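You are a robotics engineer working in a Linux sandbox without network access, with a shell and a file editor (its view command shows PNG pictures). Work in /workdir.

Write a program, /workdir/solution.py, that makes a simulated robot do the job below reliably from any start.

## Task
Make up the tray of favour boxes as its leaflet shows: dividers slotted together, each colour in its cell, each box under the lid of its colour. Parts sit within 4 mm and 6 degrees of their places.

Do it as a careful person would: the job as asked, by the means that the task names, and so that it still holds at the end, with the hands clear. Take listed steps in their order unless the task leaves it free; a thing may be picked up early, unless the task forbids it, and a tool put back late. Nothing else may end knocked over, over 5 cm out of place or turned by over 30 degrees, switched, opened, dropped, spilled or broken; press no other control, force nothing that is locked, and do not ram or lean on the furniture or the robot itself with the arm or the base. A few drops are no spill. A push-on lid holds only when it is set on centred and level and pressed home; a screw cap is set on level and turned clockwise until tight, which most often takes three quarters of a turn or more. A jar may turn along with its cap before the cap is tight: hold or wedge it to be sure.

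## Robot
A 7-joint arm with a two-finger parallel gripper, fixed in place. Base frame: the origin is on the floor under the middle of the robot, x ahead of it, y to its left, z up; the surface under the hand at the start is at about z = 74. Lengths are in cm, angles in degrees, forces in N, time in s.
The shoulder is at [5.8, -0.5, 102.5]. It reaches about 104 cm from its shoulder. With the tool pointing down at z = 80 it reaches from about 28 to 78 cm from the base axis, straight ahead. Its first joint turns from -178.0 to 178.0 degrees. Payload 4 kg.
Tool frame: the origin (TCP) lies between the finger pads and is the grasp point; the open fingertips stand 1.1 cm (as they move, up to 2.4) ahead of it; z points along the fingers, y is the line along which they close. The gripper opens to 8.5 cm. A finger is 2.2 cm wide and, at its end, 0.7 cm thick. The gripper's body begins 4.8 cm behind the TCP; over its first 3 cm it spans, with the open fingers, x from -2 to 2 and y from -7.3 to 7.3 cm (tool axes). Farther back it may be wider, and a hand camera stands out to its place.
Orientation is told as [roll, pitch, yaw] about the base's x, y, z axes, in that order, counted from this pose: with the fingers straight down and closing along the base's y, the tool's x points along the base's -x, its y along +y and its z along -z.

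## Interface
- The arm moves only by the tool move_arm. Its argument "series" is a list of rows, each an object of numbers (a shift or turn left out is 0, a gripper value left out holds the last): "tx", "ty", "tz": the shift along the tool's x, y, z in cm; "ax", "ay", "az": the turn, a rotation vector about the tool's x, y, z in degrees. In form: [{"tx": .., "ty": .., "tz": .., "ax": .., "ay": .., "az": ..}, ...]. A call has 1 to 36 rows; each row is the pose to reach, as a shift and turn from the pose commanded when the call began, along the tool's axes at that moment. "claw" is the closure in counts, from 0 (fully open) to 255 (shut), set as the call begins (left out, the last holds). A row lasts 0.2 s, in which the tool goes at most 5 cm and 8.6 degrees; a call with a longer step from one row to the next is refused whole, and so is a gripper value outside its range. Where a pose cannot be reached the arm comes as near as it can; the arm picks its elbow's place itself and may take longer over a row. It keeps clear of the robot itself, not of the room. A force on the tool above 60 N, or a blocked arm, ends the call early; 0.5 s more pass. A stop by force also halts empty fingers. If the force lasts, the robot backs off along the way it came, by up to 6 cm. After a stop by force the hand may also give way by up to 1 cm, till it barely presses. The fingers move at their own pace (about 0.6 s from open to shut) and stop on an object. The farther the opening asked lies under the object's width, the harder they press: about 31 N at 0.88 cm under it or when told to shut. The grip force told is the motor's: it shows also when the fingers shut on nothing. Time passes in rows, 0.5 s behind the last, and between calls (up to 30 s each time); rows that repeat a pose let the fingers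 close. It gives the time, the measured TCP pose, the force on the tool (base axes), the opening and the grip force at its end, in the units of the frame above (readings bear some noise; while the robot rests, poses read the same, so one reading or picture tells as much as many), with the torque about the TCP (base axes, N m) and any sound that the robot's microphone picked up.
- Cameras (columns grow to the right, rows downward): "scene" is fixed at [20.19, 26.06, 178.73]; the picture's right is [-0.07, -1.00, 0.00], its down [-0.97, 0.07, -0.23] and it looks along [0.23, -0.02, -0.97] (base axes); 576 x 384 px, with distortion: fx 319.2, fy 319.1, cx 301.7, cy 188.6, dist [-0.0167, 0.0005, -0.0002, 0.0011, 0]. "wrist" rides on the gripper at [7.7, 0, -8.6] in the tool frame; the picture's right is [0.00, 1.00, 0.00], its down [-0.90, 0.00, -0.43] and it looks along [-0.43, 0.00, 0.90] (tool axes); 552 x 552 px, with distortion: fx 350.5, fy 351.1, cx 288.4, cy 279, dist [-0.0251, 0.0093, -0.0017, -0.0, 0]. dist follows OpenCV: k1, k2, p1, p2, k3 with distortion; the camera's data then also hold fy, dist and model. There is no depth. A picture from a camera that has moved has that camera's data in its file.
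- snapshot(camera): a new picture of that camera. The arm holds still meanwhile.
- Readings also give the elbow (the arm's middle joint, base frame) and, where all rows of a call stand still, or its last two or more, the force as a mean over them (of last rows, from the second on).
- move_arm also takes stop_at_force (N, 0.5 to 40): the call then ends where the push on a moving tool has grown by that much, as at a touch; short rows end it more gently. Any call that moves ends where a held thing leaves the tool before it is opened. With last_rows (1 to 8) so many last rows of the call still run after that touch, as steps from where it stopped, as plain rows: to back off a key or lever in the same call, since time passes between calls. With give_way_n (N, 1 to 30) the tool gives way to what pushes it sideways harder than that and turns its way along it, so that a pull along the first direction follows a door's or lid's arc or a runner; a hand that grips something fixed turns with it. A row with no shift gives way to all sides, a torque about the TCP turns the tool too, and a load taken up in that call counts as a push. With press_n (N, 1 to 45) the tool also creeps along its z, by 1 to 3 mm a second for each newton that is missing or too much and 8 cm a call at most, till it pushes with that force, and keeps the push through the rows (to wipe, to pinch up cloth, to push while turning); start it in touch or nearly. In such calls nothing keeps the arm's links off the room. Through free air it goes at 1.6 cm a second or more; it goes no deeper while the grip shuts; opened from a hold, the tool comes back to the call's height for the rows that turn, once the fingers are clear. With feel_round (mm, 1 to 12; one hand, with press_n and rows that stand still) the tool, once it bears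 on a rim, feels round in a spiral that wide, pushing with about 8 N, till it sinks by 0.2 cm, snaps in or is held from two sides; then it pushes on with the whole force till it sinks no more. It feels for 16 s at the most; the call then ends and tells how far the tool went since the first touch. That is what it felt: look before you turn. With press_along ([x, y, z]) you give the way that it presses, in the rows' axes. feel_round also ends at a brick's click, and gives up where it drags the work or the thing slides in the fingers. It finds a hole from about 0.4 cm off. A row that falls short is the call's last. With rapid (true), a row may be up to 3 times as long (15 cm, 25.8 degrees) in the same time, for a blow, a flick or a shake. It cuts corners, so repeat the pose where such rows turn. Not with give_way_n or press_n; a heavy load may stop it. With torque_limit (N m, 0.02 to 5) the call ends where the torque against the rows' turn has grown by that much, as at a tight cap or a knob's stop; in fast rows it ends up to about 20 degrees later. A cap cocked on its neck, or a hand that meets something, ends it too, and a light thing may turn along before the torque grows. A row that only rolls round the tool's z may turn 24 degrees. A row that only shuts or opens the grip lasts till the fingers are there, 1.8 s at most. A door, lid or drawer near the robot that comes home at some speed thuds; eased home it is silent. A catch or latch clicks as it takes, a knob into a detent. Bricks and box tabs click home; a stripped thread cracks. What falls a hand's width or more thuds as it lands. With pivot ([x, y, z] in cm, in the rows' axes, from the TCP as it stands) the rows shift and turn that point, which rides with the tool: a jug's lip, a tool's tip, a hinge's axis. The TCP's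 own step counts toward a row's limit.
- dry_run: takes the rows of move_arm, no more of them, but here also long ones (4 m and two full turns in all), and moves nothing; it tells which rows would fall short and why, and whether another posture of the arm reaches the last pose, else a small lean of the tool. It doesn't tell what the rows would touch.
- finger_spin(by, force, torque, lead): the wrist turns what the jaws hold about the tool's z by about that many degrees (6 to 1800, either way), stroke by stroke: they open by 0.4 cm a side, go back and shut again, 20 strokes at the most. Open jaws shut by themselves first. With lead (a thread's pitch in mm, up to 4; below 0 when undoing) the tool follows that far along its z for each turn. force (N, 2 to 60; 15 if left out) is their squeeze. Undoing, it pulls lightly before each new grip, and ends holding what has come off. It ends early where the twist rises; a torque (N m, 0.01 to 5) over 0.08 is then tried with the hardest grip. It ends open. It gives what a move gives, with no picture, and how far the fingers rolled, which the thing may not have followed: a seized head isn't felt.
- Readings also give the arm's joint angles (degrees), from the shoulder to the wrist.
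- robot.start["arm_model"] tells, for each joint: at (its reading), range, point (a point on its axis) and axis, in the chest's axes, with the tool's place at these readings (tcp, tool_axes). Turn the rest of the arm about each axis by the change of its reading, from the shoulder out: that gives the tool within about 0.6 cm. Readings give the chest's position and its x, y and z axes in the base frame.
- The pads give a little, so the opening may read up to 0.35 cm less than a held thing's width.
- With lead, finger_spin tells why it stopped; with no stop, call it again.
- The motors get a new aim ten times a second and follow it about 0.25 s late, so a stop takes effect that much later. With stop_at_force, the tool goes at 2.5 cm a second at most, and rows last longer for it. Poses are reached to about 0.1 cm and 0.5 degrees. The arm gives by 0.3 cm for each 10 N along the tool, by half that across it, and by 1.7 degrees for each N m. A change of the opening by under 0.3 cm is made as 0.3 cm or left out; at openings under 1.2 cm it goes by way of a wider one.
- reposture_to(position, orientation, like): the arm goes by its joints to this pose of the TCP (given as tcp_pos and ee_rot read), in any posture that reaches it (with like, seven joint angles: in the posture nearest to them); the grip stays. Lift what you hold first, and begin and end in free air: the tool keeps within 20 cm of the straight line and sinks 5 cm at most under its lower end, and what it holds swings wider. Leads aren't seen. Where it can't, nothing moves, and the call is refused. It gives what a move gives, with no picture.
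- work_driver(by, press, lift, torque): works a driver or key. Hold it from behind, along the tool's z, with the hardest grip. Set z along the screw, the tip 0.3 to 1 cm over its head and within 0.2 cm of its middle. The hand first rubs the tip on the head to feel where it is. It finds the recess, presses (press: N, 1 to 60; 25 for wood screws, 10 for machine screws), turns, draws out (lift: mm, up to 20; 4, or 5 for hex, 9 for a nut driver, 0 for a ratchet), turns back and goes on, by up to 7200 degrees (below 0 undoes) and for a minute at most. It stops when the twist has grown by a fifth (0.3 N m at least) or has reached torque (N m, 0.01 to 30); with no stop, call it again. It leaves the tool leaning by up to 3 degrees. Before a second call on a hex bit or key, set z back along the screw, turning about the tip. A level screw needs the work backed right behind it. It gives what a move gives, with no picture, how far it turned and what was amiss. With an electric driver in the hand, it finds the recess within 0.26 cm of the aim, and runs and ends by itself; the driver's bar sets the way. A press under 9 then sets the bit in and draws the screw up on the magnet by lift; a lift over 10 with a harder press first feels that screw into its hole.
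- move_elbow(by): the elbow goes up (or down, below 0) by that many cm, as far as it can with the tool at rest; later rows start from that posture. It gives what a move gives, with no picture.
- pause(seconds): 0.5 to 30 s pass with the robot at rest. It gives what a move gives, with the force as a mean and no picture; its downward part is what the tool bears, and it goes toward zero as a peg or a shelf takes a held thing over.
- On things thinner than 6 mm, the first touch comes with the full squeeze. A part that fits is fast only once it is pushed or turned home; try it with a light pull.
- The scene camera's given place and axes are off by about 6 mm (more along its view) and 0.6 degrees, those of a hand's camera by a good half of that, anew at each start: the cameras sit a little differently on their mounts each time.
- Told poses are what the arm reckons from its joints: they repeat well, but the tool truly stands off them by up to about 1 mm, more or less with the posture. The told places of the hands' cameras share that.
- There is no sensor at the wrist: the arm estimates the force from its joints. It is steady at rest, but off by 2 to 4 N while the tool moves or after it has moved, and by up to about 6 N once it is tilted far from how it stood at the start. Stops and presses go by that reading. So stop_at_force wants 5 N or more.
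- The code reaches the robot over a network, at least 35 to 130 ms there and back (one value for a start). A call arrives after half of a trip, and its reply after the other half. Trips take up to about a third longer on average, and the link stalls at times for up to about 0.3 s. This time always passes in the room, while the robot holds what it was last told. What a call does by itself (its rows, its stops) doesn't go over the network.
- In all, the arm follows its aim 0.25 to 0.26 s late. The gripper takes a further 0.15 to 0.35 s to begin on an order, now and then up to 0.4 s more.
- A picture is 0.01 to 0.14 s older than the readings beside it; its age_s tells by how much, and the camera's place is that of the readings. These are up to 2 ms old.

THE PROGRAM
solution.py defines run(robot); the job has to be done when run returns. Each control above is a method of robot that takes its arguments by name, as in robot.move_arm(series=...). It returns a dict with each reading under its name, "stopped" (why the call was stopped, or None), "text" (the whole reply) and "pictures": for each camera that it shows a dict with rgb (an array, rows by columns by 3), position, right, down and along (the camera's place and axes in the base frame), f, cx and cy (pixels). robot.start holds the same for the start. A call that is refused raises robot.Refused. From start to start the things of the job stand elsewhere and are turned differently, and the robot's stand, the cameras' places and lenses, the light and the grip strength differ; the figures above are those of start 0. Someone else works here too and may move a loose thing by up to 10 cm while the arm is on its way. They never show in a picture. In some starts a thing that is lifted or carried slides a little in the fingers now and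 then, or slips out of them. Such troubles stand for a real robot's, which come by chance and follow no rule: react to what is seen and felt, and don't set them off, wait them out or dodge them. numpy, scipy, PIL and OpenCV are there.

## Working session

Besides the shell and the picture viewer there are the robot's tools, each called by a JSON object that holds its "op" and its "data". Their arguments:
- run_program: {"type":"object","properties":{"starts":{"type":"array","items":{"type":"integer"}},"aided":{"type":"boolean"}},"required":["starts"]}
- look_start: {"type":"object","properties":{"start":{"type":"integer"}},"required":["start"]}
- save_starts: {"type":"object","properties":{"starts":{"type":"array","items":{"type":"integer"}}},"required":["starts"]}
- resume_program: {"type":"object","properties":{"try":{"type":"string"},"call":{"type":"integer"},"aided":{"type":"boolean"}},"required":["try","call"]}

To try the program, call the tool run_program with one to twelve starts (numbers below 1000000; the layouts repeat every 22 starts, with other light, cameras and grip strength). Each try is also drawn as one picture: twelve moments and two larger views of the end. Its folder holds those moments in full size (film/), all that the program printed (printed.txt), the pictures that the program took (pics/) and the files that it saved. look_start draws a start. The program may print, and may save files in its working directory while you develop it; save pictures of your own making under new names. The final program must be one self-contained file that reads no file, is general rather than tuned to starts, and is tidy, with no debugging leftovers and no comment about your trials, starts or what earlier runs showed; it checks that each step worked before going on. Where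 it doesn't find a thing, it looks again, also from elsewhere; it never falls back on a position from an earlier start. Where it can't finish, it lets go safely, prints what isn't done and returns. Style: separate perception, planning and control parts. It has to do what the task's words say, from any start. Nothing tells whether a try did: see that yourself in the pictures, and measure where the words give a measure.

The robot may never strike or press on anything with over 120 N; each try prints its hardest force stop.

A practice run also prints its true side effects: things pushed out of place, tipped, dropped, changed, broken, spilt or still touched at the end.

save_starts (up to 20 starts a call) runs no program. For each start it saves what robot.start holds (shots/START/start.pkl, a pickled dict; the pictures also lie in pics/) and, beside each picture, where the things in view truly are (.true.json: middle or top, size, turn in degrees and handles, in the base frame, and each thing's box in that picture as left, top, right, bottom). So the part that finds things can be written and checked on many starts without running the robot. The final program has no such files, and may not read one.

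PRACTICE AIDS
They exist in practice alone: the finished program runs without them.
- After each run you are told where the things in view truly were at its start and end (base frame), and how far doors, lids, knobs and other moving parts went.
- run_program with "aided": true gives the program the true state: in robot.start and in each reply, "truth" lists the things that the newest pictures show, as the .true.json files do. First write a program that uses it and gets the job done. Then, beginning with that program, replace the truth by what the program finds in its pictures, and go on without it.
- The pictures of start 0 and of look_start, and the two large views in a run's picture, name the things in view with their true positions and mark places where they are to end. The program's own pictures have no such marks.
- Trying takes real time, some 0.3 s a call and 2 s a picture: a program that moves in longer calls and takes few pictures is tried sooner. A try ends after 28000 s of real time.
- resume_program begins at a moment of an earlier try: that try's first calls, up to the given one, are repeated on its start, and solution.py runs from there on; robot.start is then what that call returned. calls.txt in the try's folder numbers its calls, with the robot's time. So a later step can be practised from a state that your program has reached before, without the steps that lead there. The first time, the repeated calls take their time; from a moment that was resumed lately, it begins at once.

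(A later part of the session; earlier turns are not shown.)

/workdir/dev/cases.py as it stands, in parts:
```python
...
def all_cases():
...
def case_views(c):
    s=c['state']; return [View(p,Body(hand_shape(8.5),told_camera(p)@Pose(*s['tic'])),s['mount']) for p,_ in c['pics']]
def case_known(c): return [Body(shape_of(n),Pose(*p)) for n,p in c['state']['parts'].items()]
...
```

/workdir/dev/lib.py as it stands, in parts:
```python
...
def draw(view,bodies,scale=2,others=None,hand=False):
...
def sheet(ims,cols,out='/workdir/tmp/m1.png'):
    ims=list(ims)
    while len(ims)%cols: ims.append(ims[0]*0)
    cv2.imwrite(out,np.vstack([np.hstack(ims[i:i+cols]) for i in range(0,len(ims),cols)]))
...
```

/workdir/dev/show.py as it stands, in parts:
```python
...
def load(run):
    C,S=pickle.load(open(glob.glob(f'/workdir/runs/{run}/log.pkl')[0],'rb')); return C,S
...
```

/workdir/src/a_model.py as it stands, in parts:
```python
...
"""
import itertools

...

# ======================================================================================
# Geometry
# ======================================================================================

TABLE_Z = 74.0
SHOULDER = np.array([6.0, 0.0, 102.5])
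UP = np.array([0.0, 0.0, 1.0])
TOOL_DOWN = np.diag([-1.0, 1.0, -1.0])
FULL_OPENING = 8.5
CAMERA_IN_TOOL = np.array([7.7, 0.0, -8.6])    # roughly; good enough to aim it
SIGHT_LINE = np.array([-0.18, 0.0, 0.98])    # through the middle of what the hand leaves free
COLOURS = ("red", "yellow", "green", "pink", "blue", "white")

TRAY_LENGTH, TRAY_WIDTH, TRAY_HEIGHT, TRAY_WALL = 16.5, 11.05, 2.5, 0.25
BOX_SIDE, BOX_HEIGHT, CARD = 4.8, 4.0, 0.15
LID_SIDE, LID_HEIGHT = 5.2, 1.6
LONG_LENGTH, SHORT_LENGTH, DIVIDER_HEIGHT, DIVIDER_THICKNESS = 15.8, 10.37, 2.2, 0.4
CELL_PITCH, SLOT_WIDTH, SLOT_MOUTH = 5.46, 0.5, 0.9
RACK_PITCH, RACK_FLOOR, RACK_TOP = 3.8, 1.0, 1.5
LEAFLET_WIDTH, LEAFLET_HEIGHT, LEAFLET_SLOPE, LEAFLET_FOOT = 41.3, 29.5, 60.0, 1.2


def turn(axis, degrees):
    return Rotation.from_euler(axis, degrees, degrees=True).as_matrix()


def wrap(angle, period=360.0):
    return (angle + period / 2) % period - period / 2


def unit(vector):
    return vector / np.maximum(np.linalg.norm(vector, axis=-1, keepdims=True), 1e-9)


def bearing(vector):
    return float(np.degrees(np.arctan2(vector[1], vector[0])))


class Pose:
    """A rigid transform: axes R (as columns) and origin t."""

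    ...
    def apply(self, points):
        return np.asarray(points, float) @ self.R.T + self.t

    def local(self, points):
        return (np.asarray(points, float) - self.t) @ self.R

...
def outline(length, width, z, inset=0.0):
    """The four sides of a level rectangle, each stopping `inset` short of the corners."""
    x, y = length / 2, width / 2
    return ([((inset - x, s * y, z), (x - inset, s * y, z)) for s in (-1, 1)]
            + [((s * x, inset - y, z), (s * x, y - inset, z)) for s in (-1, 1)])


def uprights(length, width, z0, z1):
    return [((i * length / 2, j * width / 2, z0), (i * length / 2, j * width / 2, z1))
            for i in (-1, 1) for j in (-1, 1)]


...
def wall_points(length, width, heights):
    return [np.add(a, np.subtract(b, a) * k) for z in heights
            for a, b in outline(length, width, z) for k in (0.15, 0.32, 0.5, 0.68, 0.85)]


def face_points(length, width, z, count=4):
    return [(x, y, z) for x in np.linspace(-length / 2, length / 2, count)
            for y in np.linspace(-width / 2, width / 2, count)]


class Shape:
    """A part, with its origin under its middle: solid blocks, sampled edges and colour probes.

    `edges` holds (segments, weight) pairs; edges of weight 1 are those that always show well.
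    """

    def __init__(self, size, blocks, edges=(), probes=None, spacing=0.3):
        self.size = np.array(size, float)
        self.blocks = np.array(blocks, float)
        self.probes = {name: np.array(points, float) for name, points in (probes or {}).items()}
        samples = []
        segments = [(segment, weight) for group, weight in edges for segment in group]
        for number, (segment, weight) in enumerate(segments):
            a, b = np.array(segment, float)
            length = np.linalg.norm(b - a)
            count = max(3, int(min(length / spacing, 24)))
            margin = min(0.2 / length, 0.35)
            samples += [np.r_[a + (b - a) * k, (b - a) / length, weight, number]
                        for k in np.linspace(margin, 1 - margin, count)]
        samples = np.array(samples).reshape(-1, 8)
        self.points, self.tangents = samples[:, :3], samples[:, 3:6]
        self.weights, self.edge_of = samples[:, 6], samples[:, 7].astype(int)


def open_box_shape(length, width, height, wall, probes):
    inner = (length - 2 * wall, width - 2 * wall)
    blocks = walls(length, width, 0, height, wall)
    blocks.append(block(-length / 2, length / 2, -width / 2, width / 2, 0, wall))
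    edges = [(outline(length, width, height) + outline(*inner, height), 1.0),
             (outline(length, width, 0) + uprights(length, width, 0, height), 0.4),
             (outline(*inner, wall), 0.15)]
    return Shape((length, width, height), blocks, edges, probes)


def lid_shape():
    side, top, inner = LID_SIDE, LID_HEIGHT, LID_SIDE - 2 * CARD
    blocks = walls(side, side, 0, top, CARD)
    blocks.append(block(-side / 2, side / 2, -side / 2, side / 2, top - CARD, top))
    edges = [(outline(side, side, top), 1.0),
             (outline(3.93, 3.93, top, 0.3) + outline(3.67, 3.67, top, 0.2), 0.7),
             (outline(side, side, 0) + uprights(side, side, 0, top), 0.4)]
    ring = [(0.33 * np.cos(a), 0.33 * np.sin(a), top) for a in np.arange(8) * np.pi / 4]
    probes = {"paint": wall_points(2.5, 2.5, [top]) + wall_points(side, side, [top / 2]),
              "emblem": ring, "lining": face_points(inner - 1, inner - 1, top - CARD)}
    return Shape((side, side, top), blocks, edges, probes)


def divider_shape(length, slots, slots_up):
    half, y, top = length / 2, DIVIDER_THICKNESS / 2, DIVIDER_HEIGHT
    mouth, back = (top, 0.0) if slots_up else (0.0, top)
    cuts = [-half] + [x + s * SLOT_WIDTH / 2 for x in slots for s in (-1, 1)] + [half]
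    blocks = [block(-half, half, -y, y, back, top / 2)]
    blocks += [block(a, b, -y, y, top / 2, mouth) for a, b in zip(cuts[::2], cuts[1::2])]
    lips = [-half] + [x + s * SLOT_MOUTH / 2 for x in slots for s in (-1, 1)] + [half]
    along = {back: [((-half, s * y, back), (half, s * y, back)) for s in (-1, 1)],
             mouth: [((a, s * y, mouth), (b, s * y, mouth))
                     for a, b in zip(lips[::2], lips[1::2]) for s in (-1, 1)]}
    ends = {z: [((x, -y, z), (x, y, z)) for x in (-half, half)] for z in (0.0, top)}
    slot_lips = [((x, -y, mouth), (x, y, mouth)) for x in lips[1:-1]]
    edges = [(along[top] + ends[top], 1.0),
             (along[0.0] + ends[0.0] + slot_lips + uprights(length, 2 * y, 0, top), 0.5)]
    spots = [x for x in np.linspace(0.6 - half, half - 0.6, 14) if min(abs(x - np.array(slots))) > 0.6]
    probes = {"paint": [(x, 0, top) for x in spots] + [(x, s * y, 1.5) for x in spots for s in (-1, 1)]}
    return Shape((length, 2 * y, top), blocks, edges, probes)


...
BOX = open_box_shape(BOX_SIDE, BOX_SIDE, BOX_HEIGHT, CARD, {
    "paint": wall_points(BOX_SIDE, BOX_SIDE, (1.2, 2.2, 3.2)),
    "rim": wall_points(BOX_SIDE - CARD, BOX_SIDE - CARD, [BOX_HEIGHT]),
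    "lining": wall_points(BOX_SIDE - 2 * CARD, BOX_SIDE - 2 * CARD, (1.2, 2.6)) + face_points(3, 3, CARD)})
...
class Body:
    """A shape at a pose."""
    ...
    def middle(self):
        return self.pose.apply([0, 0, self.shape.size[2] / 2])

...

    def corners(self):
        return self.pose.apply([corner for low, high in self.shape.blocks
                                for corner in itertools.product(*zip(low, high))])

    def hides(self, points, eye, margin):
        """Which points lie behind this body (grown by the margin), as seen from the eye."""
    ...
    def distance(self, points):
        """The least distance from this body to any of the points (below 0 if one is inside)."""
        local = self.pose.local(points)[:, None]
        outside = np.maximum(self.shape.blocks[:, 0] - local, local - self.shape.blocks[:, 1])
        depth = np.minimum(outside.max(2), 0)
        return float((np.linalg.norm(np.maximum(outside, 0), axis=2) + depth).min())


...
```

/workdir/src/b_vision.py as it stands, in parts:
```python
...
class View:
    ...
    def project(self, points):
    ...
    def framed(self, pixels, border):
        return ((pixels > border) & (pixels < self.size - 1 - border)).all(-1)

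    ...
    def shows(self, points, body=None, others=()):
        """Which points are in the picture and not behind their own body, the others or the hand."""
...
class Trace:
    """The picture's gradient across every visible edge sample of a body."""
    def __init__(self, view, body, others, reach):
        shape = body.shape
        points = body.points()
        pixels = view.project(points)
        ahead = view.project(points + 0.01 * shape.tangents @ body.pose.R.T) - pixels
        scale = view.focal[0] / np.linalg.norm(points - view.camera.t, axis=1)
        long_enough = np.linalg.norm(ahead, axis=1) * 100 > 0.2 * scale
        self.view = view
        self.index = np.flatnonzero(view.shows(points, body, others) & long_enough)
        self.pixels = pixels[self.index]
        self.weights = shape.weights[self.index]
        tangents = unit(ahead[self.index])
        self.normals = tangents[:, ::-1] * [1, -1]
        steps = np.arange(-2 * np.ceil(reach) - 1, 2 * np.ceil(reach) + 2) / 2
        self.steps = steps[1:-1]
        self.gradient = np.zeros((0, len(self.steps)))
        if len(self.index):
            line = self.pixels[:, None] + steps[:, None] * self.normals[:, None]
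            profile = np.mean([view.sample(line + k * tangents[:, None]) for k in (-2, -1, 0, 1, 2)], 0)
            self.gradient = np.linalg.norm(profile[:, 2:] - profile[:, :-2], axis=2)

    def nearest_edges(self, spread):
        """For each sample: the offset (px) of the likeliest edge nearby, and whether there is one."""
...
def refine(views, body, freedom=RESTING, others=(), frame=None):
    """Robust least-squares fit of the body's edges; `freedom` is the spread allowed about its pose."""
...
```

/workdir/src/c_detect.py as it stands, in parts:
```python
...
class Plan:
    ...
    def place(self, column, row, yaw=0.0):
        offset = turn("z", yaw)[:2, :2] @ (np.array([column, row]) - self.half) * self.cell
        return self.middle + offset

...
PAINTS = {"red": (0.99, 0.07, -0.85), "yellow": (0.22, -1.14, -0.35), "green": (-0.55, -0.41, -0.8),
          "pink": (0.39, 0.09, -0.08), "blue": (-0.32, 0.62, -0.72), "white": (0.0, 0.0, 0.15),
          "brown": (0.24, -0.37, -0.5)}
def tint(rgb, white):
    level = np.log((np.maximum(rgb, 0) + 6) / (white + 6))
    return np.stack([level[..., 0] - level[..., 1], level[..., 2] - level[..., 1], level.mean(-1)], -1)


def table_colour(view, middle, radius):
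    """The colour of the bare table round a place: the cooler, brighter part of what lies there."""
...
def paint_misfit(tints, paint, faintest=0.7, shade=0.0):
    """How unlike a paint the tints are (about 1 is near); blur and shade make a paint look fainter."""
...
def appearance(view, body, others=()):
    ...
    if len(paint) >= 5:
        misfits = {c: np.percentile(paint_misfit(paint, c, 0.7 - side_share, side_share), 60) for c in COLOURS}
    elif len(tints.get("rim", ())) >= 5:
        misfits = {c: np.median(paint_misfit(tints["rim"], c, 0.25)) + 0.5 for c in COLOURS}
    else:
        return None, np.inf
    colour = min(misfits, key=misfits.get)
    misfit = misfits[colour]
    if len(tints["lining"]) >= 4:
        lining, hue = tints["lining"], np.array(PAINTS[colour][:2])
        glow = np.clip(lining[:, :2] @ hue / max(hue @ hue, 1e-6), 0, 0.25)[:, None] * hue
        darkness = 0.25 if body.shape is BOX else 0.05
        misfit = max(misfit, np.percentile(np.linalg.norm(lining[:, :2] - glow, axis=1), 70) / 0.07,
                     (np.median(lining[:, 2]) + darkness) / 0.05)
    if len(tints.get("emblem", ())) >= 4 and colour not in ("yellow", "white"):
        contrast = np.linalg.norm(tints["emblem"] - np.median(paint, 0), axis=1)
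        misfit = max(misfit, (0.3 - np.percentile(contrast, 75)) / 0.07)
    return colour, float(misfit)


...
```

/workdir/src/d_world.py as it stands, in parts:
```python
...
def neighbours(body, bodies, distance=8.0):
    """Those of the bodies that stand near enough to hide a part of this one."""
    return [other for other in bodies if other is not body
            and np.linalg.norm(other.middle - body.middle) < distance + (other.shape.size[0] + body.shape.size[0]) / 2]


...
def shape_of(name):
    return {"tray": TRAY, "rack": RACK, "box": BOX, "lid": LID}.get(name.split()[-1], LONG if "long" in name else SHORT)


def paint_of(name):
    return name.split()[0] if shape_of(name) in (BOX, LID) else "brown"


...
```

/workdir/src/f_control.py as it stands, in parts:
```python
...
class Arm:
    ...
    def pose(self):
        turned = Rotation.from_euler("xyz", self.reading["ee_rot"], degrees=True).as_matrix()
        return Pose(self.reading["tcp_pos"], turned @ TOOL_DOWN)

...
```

View /workdir/tmp/m1.png

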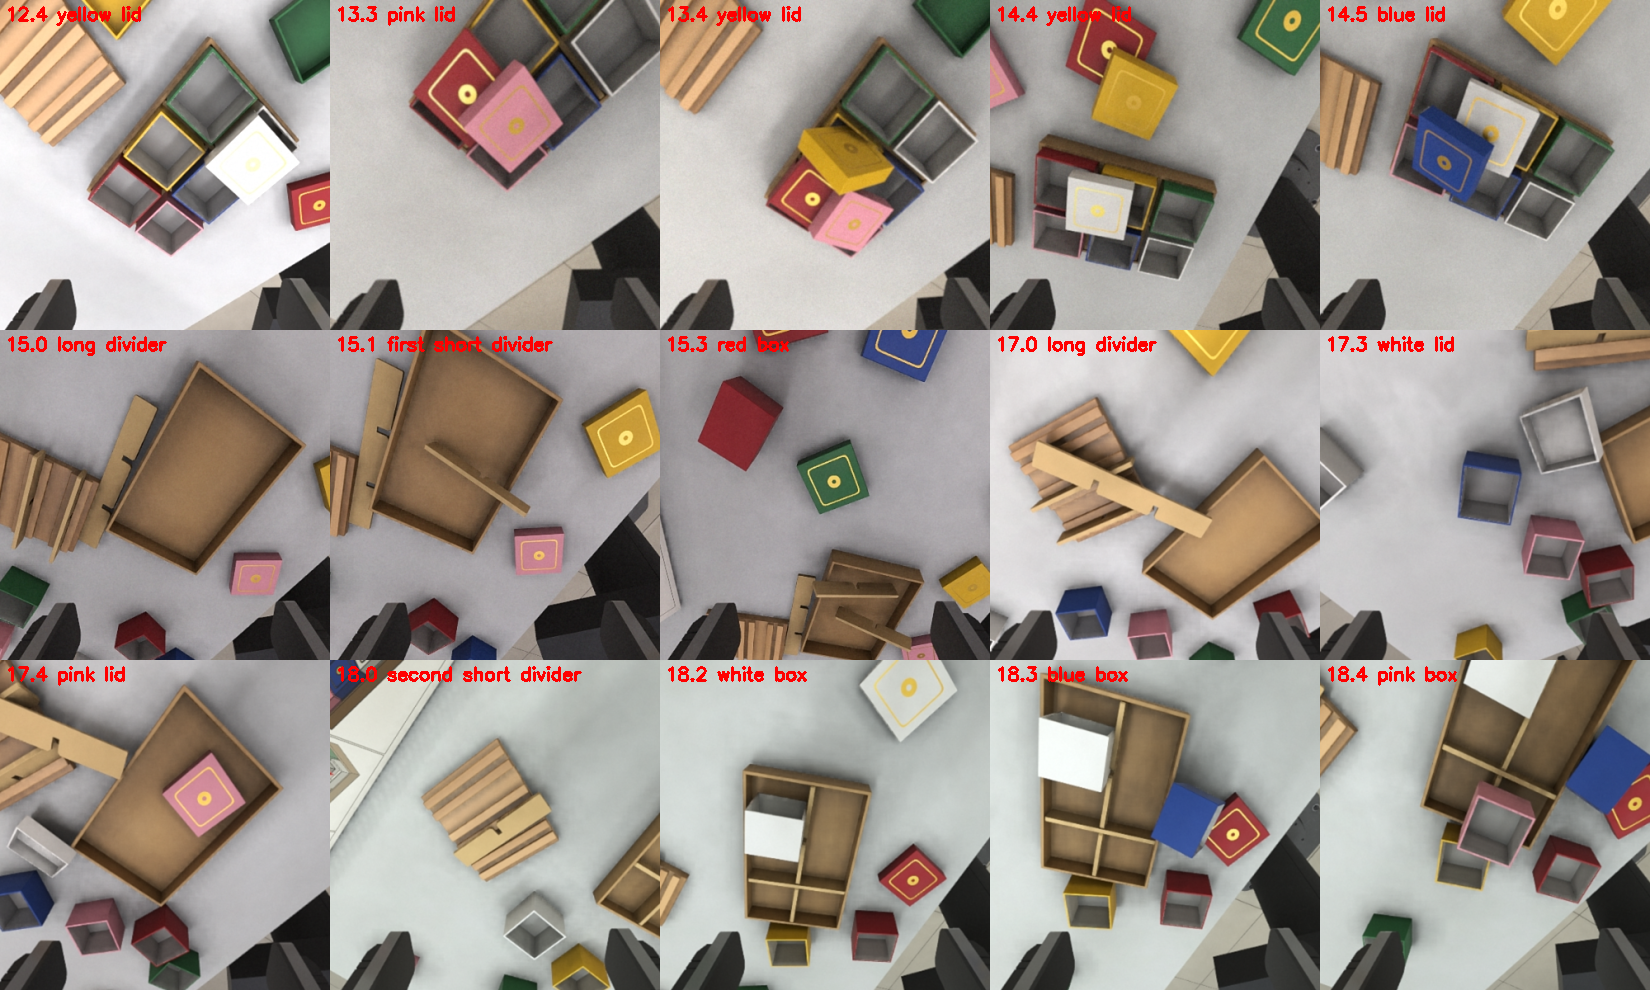

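```bash
cd /workdir && python - <<'E'
def sub(f,a,b):
    s=open(f).read(); assert a in s,(f,a); open(f,'w').write(s.replace(a,b,1))
m='src/a_model.py'
sub(m,'''    `edges` holds (segments, weight) pairs; edges of weight 1 are those that always show well.
''','''    `edges` holds (segments, weight) pairs; edges of weight 1 show best while the part stands upright.
''')
sub(m,'''class Shape:''','''SIDE_EDGE = 0.4    # the weight of edges that show well only on a part that has fallen over


class Shape:''')
sub(m,"uprights(length, width, 0, height), 0.4),","uprights(length, width, 0, height), SIDE_EDGE),")
sub(m,'''             (outline(side, side, 0) + uprights(side, side, 0, top), 0.4)]''','''             (outline(side, side, 0) + outline(inner, inner, 0) + uprights(side, side, 0, top), SIDE_EDGE),
             (outline(inner, inner, top - CARD), 0.15)]''')
sub(m,'''    probes = {"paint": wall_points(2.5, 2.5, [top]) + wall_points(side, side, [top / 2]),
              "emblem": ring, "lining": face_points(inner - 1, inner - 1, top - CARD)}
    return Shape((side, side, top), blocks, edges, probes)''','''    paint = wall_points(2.5, 2.5, [top, top - CARD]) + wall_points(side, side, [top / 2])
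    return Shape((side, side, top), blocks, edges, {"paint": paint, "emblem": ring})''')
sub(m,'''    edges = [(along[top] + ends[top], 1.0),
             (along[0.0] + ends[0.0] + slot_lips + uprights(length, 2 * y, 0, top), 0.5)]''','''    slot_sides = [((x, s * y, top / 2), (x, s * y, 0.8 * mouth + 0.1 * top)) for x in cuts[1:-1] for s in (-1, 1)]
    slot_ends = [((a, s * y, top / 2), (b, s * y, top / 2)) for a, b in zip(cuts[1::2], cuts[2::2]) for s in (-1, 1)]
    edges = [(along[top] + ends[top], 1.0),
             (along[0.0] + ends[0.0] + slot_lips + slot_sides + slot_ends + uprights(length, 2 * y, 0, top), SIDE_EDGE)]''')
sub(m,'''wall_points(BOX_SIDE, BOX_SIDE, (1.2, 2.2, 3.2)),''','''wall_points(BOX_SIDE, BOX_SIDE, (1.2, 2.2, 3.2)) + face_points(3.4, 3.4, 0),''')
sub(m,'''    def corners(self):''','''    def weights(self):
        weights = self.shape.weights
        return weights if self.pose.tilt < 10 else np.where(weights == SIDE_EDGE, 1.0, weights)

    def corners(self):''')
sub('src/b_vision.py',"self.weights = shape.weights[self.index]","self.weights = body.weights()[self.index]")
sub('src/c_detect.py','''    if len(tints["lining"]) >= 4:''','''    if len(tints.get("lining", ())) >= 4:''')
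sub('src/c_detect.py','''        darkness = 0.25 if body.shape is BOX else 0.05
''','')
sub('src/c_detect.py','''(np.median(lining[:, 2]) + darkness) / 0.05)''','''(np.median(lining[:, 2]) + 0.25) / 0.05)''')
open('src/c_fallen.py','w').write('''

# ======================================================================================
# Perception: a fallen part, lying any way round and on anything
# ======================================================================================

FREE = (1.0, 1.0, 1.0, 10.0, 10.0, 10.0)
CUBE_TURNS = Rotation.create_group("O").as_matrix()
DIRECTION_BINS = 8


class Template:
    """A thinned-out shape about its middle, with a table of what shows from each direction."""

    def __init__(self, shape, rng):
        body = Body(shape, Pose((0, 0, -shape.size[2] / 2)))
        edges = np.flatnonzero(shape.weights >= SIDE_EDGE)
        edges = edges[np.linspace(0, len(edges) - 1, 80).astype(int)]
        probes = [(point, name == "lining") for name in ("paint", "lining") for point in shape.probes.get(name, ())]
        probes = [probes[k] for k in rng.permutation(len(probes))[:36]]
        self.points = np.float32(body.pose.apply([*shape.points[edges], *(point for point, _ in probes)]))
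        self.tangents = np.float32(shape.tangents[edges])
        self.lining = np.array([lining for _, lining in probes], int)
        self.directions = np.float32(unit(rng.normal(size=(300, 3))))
        self.visible = np.array([~body.hides(self.points, 30 * d, -0.004) for d in self.directions])
        self.corners = np.array(list(itertools.product(*zip(-shape.size / 2, shape.size / 2))))
        self.levers = np.sqrt((shape.size ** 2).sum() - shape.size ** 2) / 2


class Evidence:
    """What one picture holds of a lost part: edges that no known body explains, and the part's colours."""

    def __init__(self, view, known, paint, middle):
        self.view = view
        self.free = self.beside_hand()
        smooth = cv2.GaussianBlur(view.rgb, (0, 0), 0.7)
        gx, gy = (cv2.Sobel(smooth, cv2.CV_32F, dx, 1 - dx, scale=1 / 8) for dx in (1, 0))
        xx, yy, xy = ((a * b).sum(2) for a, b in ((gx, gx), (gy, gy), (gx, gy)))
        angle, strength = np.arctan2(2 * xy, xx - yy) / 2, 30 * np.sqrt(xx + yy)
        least = 30 * max(2.5, 1.5 * view.grain)
        edges = cv2.Canny(np.int16(strength * np.cos(angle)), np.int16(strength * np.sin(angle)),
                          least, 1.6 * least, L2gradient=True) > 0
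        edges &= self.free & ~self.explained(known)
        along = np.degrees(angle) + 90
        self.distance = np.array([
            cv2.distanceTransform(np.uint8(~edges | (np.abs(wrap(along - k * 180 / DIRECTION_BINS, 180)) > 18)),
                                  cv2.DIST_L2, 3) for k in range(DIRECTION_BINS)])
        tints = tint(smooth, table_colour(view, middle, 8))
        tints[..., 2] = np.clip(tints[..., 2], PAINTS[paint][2] - 0.4, PAINTS[paint][2])
        misfits = (paint_misfit(tints, paint, 0.5, 0.2), np.linalg.norm(tints[..., :2], axis=2) / 0.1)
        self.colours = np.float32([1 / (1 + (misfit / 2.5) ** 4) for misfit in misfits])

    def beside_hand(self):
        view = self.view
        taken = np.zeros(view.rgb.shape[:2], np.uint8)
        for corners in view.hand.corners().reshape(-1, 8, 3):
            cv2.fillConvexPoly(taken, cv2.convexHull(np.int32(view.project(corners))), 1)
        taken[[0, -1]] = taken[:, [0, -1]] = 1
        return cv2.dilate(taken, np.ones((7, 7))) == 0

    def explained(self, known):
        view = self.view
        drawn = np.zeros(view.rgb.shape[:2], np.uint8)
        for body in known:
            points = body.pose.apply(body.shape.wire)
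            if view.framed(view.project(points), 0).any():
                column, row = np.int32(view.project(points[view.shows(points, body, neighbours(body, known))]) + 0.5).T
                drawn[row, column] = 1
        return cv2.dilate(drawn, np.ones((3, 3))) > 0

    def pixels(self, local):
        """The rows and columns of points that are given in the camera's axes, and their directions."""
        view = self.view
        ray = local[..., :2] / local[..., 2:]
        bent = ray * (1 + np.float32(view.distortion[0]) * np.minimum((ray * ray).sum(-1, keepdims=True), 2))
        pixels = np.clip(bent * np.float32(view.focal) + np.float32(view.centre + 0.5), 0, np.float32(view.size - 1))
        return pixels[..., 1].astype(np.int32), pixels[..., 0].astype(np.int32), ray

    def hint(self, points):
        """How likely each point lies on an edge of the part."""
        row, column, _ = self.pixels(self.view.camera.local(points))
        near_colour = cv2.dilate(self.colours[0], np.ones((5, 5)))
        likely = near_colour[row, column] / (1 + (self.distance.min(0)[row, column] / 3) ** 2)
        return np.where(self.free[row, column], likely, 0.3)

    def rate(self, template, R, t, spread):
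        """For many poses at once: [edges found, edges in view, colours right, colours in view]."""
        camera, count = self.view.camera, len(template.tangents)
        R, t = np.float32(camera.R.T @ R), np.float32(camera.local(t))
        seen = template.visible[(-np.einsum("nji,nj->ni", R, t) @ template.directions.T).argmax(1)]
        row, column, ray = self.pixels(template.points @ R.transpose(0, 2, 1) + t[:, None])
        seen &= self.free[row, column]
        tangent = template.tangents @ R.transpose(0, 2, 1)
        tangent = tangent[..., :2] - ray[:, :count] * tangent[..., 2:]
        way = np.rint(np.arctan2(tangent[..., 1], tangent[..., 0]) * (DIRECTION_BINS / np.pi)).astype(np.int32)
        found = 1 / (1 + (self.distance[way % DIRECTION_BINS, row[:, :count], column[:, :count]] / spread) ** 2)
        right = self.colours[template.lining, row[:, count:], column[:, count:]]
        return np.array([(found * seen[:, :count]).sum(1), seen[:, :count].sum(1),
                         (right * seen[:, count:]).sum(1), seen[:, count:].sum(1)])


def rate_poses(evidence, template, R, t, spread):
    """How well each pose of the part's middle fits all the pictures."""
    parts = [sum(e.rate(template, R[k:k + 3000], t[k:k + 3000], spread) for e in evidence)
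             for k in range(0, len(t), 3000)]
    found, edges, right, colours = np.concatenate(parts, 1)
    lowest = t[:, 2] + (R[:, 2] @ template.corners.T).min(1) - TABLE_Z
    plausible = 1 / (1 + (np.minimum(lowest, 0) / 0.4) ** 2 + (np.maximum(lowest - 4.6, 0) / 0.4) ** 2)
    return found / (edges + 12 * len(evidence)) * (0.2 + right / (colours + 1)) * plausible


def guess_poses(evidence, template, middle, reach, rng, count=50000):
    """Random poses that put an edge of the part on a likely point; half of them lie level."""
    points = np.r_[middle[:2], TABLE_Z] + rng.uniform((-reach, -reach, 0), (reach, reach, 7), (300000, 3))
    hints = np.prod([0.05 + e.hint(points) for e in evidence], 0)
    anchors = points[rng.choice(len(points), count, p=hints ** 2 / (hints ** 2).sum())]
    R = Rotation.from_quat(rng.normal(size=(count, 4))).as_matrix()
    level = count // 2
    R[:level] = turn("z", rng.uniform(0, 360, (level, 1))) @ CUBE_TURNS[rng.integers(24, size=level)]
    marks = template.points[rng.integers(len(template.tangents), size=count)]
    return R, anchors - np.einsum("nij,nj->ni", R, marks)


def climb(evidence, template, R, t, rng, stages=((8, 400), (5, 250), (3, 120), (2, 50), (1.5, 20))):
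    """Improves the best poses by random steps; each stage is (spread in px, poses kept)."""
    for spread, kept in stages:
        merit = rate_poses(evidence, template, R, t, spread)
        best = np.argsort(-merit)[:kept]
        R, t, merit = R[best], t[best], merit[best]
        for _ in range(6):
            steps = rng.normal(size=(10 * len(t), 6)) * 0.1 * spread * rng.uniform(0.2, 1, (10 * len(t), 1))
            parents = np.repeat(R, 10, 0)
            stretch = np.maximum(template.corners.max(0) / 2.5, 1)
            new_t = np.repeat(t, 10, 0) + np.einsum("nij,nj->ni", parents, steps[:, :3] * stretch)
            new_R = parents @ Rotation.from_rotvec(steps[:, 3:] / template.levers).as_matrix()
            new_merit = rate_poses(evidence, template, new_R, new_t, spread)
            pick = new_merit.reshape(-1, 10).argmax(1) + 10 * np.arange(len(t))
            better = new_merit[pick] > merit
            R[better], t[better], merit[better] = new_R[pick[better]], new_t[pick[better]], new_merit[pick[better]]
    best = np.argsort(-merit)
    return R[best], t[best]


def credit_of(body, evidence, known):
    """How well all the pictures together bear out a body of the lost part's colours (1 is perfect)."""
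    hits = total = right = colours = 0.0
    for e in evidence:
        trace = Trace(e.view, body, known, 3)
        if len(trace.index):
            offset, found = trace.nearest_edges(1.0)
            column, row = np.int32(trace.pixels + 0.5).T
            own = 0.6 + 0.4 * (e.distance[:, row, column].min(0) < 1.5)
            hits += (trace.weights ** 2 * own) @ (found & (np.abs(offset) < 1.0))
            total += (trace.weights ** 2).sum()
        for layer, probe in enumerate(("paint", "lining")):
            points = body.pose.apply(body.shape.probes.get(probe, np.zeros((0, 3))))
            column, row = np.int32(e.view.project(points[e.view.shows(points, body, known)]) + 0.5).T
            right, colours = right + e.colours[layer, row, column].sum(), colours + len(row)
    sunk = -min([body.corners()[:, 2].min() - TABLE_Z, 0] + [other.distance(body.points()) for other in known])
    return hits / (total + 0.25 * len(body.shape.points)) * (right + 1) / (colours + 2) - 0.5 * max(sunk - 0.15, 0)


def find_fallen(views, shape, paint, middle, reach, known):
    """(credit, body): the likeliest pose of a lost part within reach of a place."""
    rng = np.random.default_rng(0)
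    template = Template(shape, rng)
    evidence = [Evidence(view, known, paint, middle) for view in views]
    R, t = climb(evidence, template, *guess_poses(evidence, template, middle, reach, rng), rng)
    alike = [Q for Q in CUBE_TURNS if np.abs(np.abs(Q) @ shape.size - shape.size).max() < 1]
    faces = {tuple(np.rint(Q[:, 2])): Q for Q in alike}.values()
    starts = [(R[k], t[k]) for k in range(len(t)) if (np.linalg.norm(t[:k] - t[k], axis=1) > 0.7).all()][:3]
    rated = []
    for (R, t), Q in itertools.product(starts, faces):
        R, t = climb(evidence, template, np.array([R @ Q] * 5), np.array([t] * 5), rng, ((4, 5), (2, 5), (1.2, 5)))
        body = Body(shape, Pose(t[0], R[0]) @ Pose((0, 0, -shape.size[2] / 2)))
        near = neighbours(body, known)
        body = refine(views, body, FREE, near)
        rated.append((credit_of(body, evidence, near), body))
    note('fallen', *[f'{c:.2f}' for c, _ in rated])
    return max(rated, key=lambda pair: pair[0])
''')
sub(m,'''        self.weights, self.edge_of = samples[:, 6], samples[:, 7].astype(int)
''','''        self.weights = samples[:, 6]
        self.segments = [segment for segment, _ in segments]

    @functools.cached_property
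    def wire(self):
        """Points close together on every edge, those of the blocks included."""
        lines = list(self.segments)
        for low, high in self.blocks:
            corners = np.array(list(itertools.product(*zip(low, high))))
            lines += [(a, b) for a, b in itertools.combinations(corners, 2) if np.count_nonzero(a - b) == 1]
        return np.vstack([np.linspace(a, b, int(np.linalg.norm(np.subtract(b, a)) / 0.12) + 2) for a, b in lines])
''')
sub(m,"for number, (segment, weight) in enumerate(segments):","for segment, weight in segments:")
sub(m,", weight, number]",", weight]")
sub(m,"reshape(-1, 8)","reshape(-1, 7)")
sub(m,"import itertools","import functools\nimport itertools")
E
grep -n edge_of src/*.py; cat > dev/t14.py <<'E'
exec(open('/workdir/dev/cases.py').read().split("if __name__")[0])
import time
LAST=[]
def note(*a): LAST[:]=a
ims=[]
for c in all_cases():
    if len(sys.argv)>1 and c['id'] not in sys.argv[1:]: continue
    t0=time.time(); views=case_views(c); known=case_known(c)
    credit,b=find_fallen(views,shape_of(c['name']),paint_of(c['name']),c['point'],13,known)
    t=min(c['all'],key=lambda t:np.linalg.norm(t['centre']-b.middle)) if c['all'] else None
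    err=np.linalg.norm(t['centre']-b.middle) if t else -1
    bad=not t or err>.2 or abs(t['tilt']-b.pose.tilt)>4
    rest=sorted([float(x) for x in LAST[1:]])[::-1]
    print(c['id'],c['name'][:9],f"{credit:.2f}/{next((x for x in rest if x<credit-.03),0):.2f} e{err:.2f} t{b.pose.tilt:.0f}/{t and t['tilt']} {time.time()-t0:.0f}s",'BAD' if bad else '',end=' | ',flush=True)
    if bad or len(sys.argv)>1: ims.append(cv2.resize(draw(views[1],[b],1,known)[:400,76:476],(330,330),interpolation=cv2.INTER_AREA))
if ims: sheet(ims,5)
E
python dev/t14.py
```

```text
12.0 red lid 0.79/0.53 e0.09 t0/0 5s  | 12.1 white lid 0.63/0.40 e0.04 t0/0 5s  | 12.2 green lid 0.76/0.55 e0.10 t180/180 5s  | 12.3 pink lid 0.76/0.46 e0.08 t1/0 5s  | 12.4 yellow li 0.73/0.52 e-1.00 t179/None 5s BAD | 13.0 red lid 0.69/0.42 e0.03 t0/0 5s  | 13.1 white lid 0.79/0.47 e0.06 t0/0 5s  | 13.2 green lid 0.74/0.58 e0.08 t179/180 5s  | 13.3 pink lid 0.74/0.42 e0.08 t21/22 5s  | 13.4 yellow li 0.67/0.57 e0.06 t78/78 5s  | 13.5 blue lid 0.77/0.51 e0.08 t1/0 5s  | 14.0 red lid 0.77/0.43 e0.11 t0/0 5s  | 14.1 white lid 0.73/0.43 e0.08 t1/0 5s  | 14.2 green lid 0.82/0.48 e0.06 t0/0 5s  | 14.3 pink lid 0.81/0.51 e0.09 t0/0 5s  | 14.4 yellow li 0.79/0.50 e0.09 t18/18 5s  | 14.5 blue lid 0.74/0.46 e0.04 t29/29 5s  | 15.0 long divi 0.73/0.65 e0.16 t78/75 5s  | 15.1 first sho 0.79/0.75 e0.17 t16/17 5s  | 15.2 second sh 0.82/0.78 e0.16 t15/15 5s  | 15.3 red box 0.78/0.66 e0.20 t90/90 5s BAD | 15.4 white box 0.74/0.60 e0.16 t1/0 5s  | 15.5 red lid 0.76/0.50 e0.26 t1/0 5s BAD | 15.6 white lid 0.73/0.50 e0.12 t1/0 5s  | 15.7 pink lid 0.67/0.42 e0.20 t0/0 5s BAD | 17.0 long divi 0.69/0.62 e0.04 t91/90 5s  | 17.1 red box 0.64/0.51 e0.11 t1/0 5s  | 17.2 red lid 0.78/0.46 e0.03 t18/18 4s  | 17.3 white lid 0.79/0.64 e0.02 t150/150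 5s  | 17.4 pink lid 0.73/0.39 e-1.00 t0/None 5s BAD | 18.0 second sh 0.69/0.42 e0.13 t108/107 5s  | 18.1 yellow bo 0.74/0.45 e0.04 t0/0 5s  | 18.2 white box 0.66/0.38 e0.05 t90/90 5s  | 18.3 blue box 0.76/0.57 e0.06 t68/67 5s  | 18.4 pink box 0.76/0.64 e0.04 t0/0 5s  | 18.5 white lid 0.79/0.43 e0.08 t0/0 5s  | 
```

```bash
cd /workdir && cat > dev/t15.py <<'E'
exec(open('/workdir/dev/cases.py').read().split("if __name__")[0])
out={}
for c in all_cases():
    if not c['id'].endswith(('.0','.1')): continue
    views=case_views(c); known=case_known(c)
    # the dropped part counts as known; then look for parts that are all accounted for
    cr,b=find_fallen(views,shape_of(c['name']),paint_of(c['name']),c['point'],13,known); known.append(b)
    if c['id'].endswith('.1'): continue
    for n in ('white lid','white box','yellow lid','red box','pink lid','first short divider','long divider'):
        cr,b=find_fallen(views,shape_of(n),paint_of(n),c['point'],13,known); out.setdefault(n,[]).append(round(float(cr),2))
print(out)
E
python dev/t15.py; python - <<'E'
import pickle,glob,re,numpy as np
s=pickle.load(open(sorted(glob.glob('/workdir/shots/*/start.pkl'))[0],'rb'))
m=s['arm_model']; print([ (j['range']) for j in (m['joints'] if 'joints' in m else m)])
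R={}
for f in glob.glob('/workdir/runs/01[23]_*/notes.txt'):
    for l in open(f):
        m=re.match(r'\[\d+\] (in hand|.*?) sup (\S+) view (\S+) (\S+) mis (\S+) at \[ *\S+ +\S+ +(\S+?) *\]',l)
        if m:
            n=m[1]; z=float(m[6]); kind=n.split()[-1]+('W' if 'white' in n else '')+('' if n in('tray','in hand') else '@table' if z<74.12 or abs(z-75)<.1 else '@tray')
            R.setdefault(kind,[]).append([float(m[2]),float(m[3]),min(float(m[5]),9)])
for k,v in sorted(R.items()):
    v=np.array(v); print(k,len(v),'sup',np.sort(v[:,0])[:5],'view',np.sort(v[:,1])[:2],'mis',np.sort(v[:,2])[::-1][:4])
E
```

```text
{'white lid': [0.39, 0.28, 0.25, 0.41, 0.47, 0.43], 'white box': [0.33, 0.55, 0.22, 0.48, 0.49, 0.54], 'yellow lid': [0.1, 0.23, 0.25, 0.19, 0.23, 0.27], 'red box': [0.28, 0.38, 0.21, 0.25, 0.37, 0.29], 'pink lid': [0.33, 0.14, 0.25, 0.32, 0.28, 0.33], 'first short divider': [0.31, 0.32, 0.21, 0.4, 0.38, 0.44], 'long divider': [0.57, 0.28, 0.56, 0.42, 0.37, 0.44]}Traceback (most recent call last):
  File "<stdin>", line 3, in <module>
TypeError: string indices must be integers, not 'str'
```

```bash
cd /workdir && python - <<'E'
import pickle,glob,re,numpy as np
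np.set_printoptions(precision=2,suppress=True)
s=pickle.load(open(sorted(glob.glob('/workdir/shots/*/start.pkl'))[0],'rb'))
m=s['arm_model']; print(str(m)[:900])
R={}
for f in glob.glob('/workdir/runs/01[23]_*/notes.txt'):
    for l in open(f):
        m=re.match(r'\[\d+\] (in hand|.*?) sup (\S+) view (\S+) (\S+) mis (\S+) at \[ *\S+ +\S+ +(\S+?) *\]',l)
        if m:
            n=m[1]; z=float(m[6]); kind=n.split()[-1]+('W' if 'white' in n else '')+('' if n in('tray','in hand') else '@table' if z<74.12 or abs(z-75)<.1 else '@tray')
            R.setdefault(kind,[]).append([float(m[2]),float(m[3]),min(float(m[5]),9)])
for k,v in sorted(R.items()):
    v=np.array(v); print(k,len(v),'sup',np.sort(v[:,0])[:5],'view',np.sort(v[:,1])[:2],'mis',np.sort(v[:,2])[::-1][:4])
E
```

```text
{'at': [-22.58, 37.16, -54.53, 82.21, 30.32, 76.1, 146.3], 'range': [[-175.0, 175.0], [-126.0, 126.0], [-175.0, 175.0], [2.0, 145.0], [-175.0, 175.0], [-117.0, 117.0], [-175.0, 175.0]], 'point': [[6.0, 0.0, -12.84], [5.79, -0.5, 0.0], [17.28, -5.96, 16.77], [28.77, -10.34, 33.85], [45.38, 1.37, 29.18], [53.94, 7.08, 26.64], [53.93, 7.13, 9.9]], 'axis': [[0.0, 0.0, 1.0], [0.3839, 0.9234, 0.0], [-0.5577, 0.2319, -0.797], [-0.3766, 0.785, 0.4919], [-0.8085, -0.5378, 0.2391], [-0.5535, 0.8329, 0.002], [0.0002, -0.0023, 1.0]], 'slides': [False, False, False, False, False, False, False], 'tcp': [53.92, 7.16, -4.31], 'tool_axes': [[-1.0, 0.0017, 0.0002], [0.0017, 1.0, 0.0023], [-0.0002, 0.0023, -1.0]]}
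box@table 57 sup [0.77 0.86 0.87 0.88 0.89] view [1. 1.] mis [0.8 0.8 0.8 0.8]
box@tray 97 sup [0.76 0.81 0.81 0.84 0.86] view [1. 1.] mis [8.7 6.5 5.1 4.9]
boxW@table 14 sup [0.94 0.96 0.96 0.96 0.96] view [1. 1.] mis [1.3 1.3 1.3 1.2]
boxW@tray 17 sup [0.89 0.92 0.93 0.97 0.98] view [1. 1.] mis [2.8 2.6 2.6 2.6]
divider@table 46 sup [0.53 0.56 0.66 0.84 0.93] view [0.69 0.85] mis [0.7 0.7 0.7 0.7]
divider@tray 57 sup [0.92 0.94 0.95 0.96 0.96] view [0.61 0.62] mis [0.7 0.7 0.6 0.6]
hand 506 sup [0.01 0.16 0.21 0.38 0.47] view [0.41 0.41] mis [4.4 4.1 4.1 2.4]
lid@table 64 sup [0.79 0.86 0.9  0.94 0.95] view [1. 1.] mis [2.3 0.7 0.6 0.6]
lid@tray 31 sup [0.87 0.95 0.96 0.97 0.98] view [0.82 0.93] mis [0.4 0.3 0.3 0.3]
lidW@table 12 sup [0.94 0.96 0.96 0.96 0.97] view [1. 1.] mis [0.5 0.5 0.5 0.5]
lidW@tray 6 sup [0.95 0.98 0.98 0.99 0.99] view [0.87 0.88] mis [0.4 0.3 0.3 0.3]
tray 98 sup [0.93 0.93 0.93 0.94 0.94] view [0.12 0.12] mis [0.6 0.5 0.5 0.4]
```

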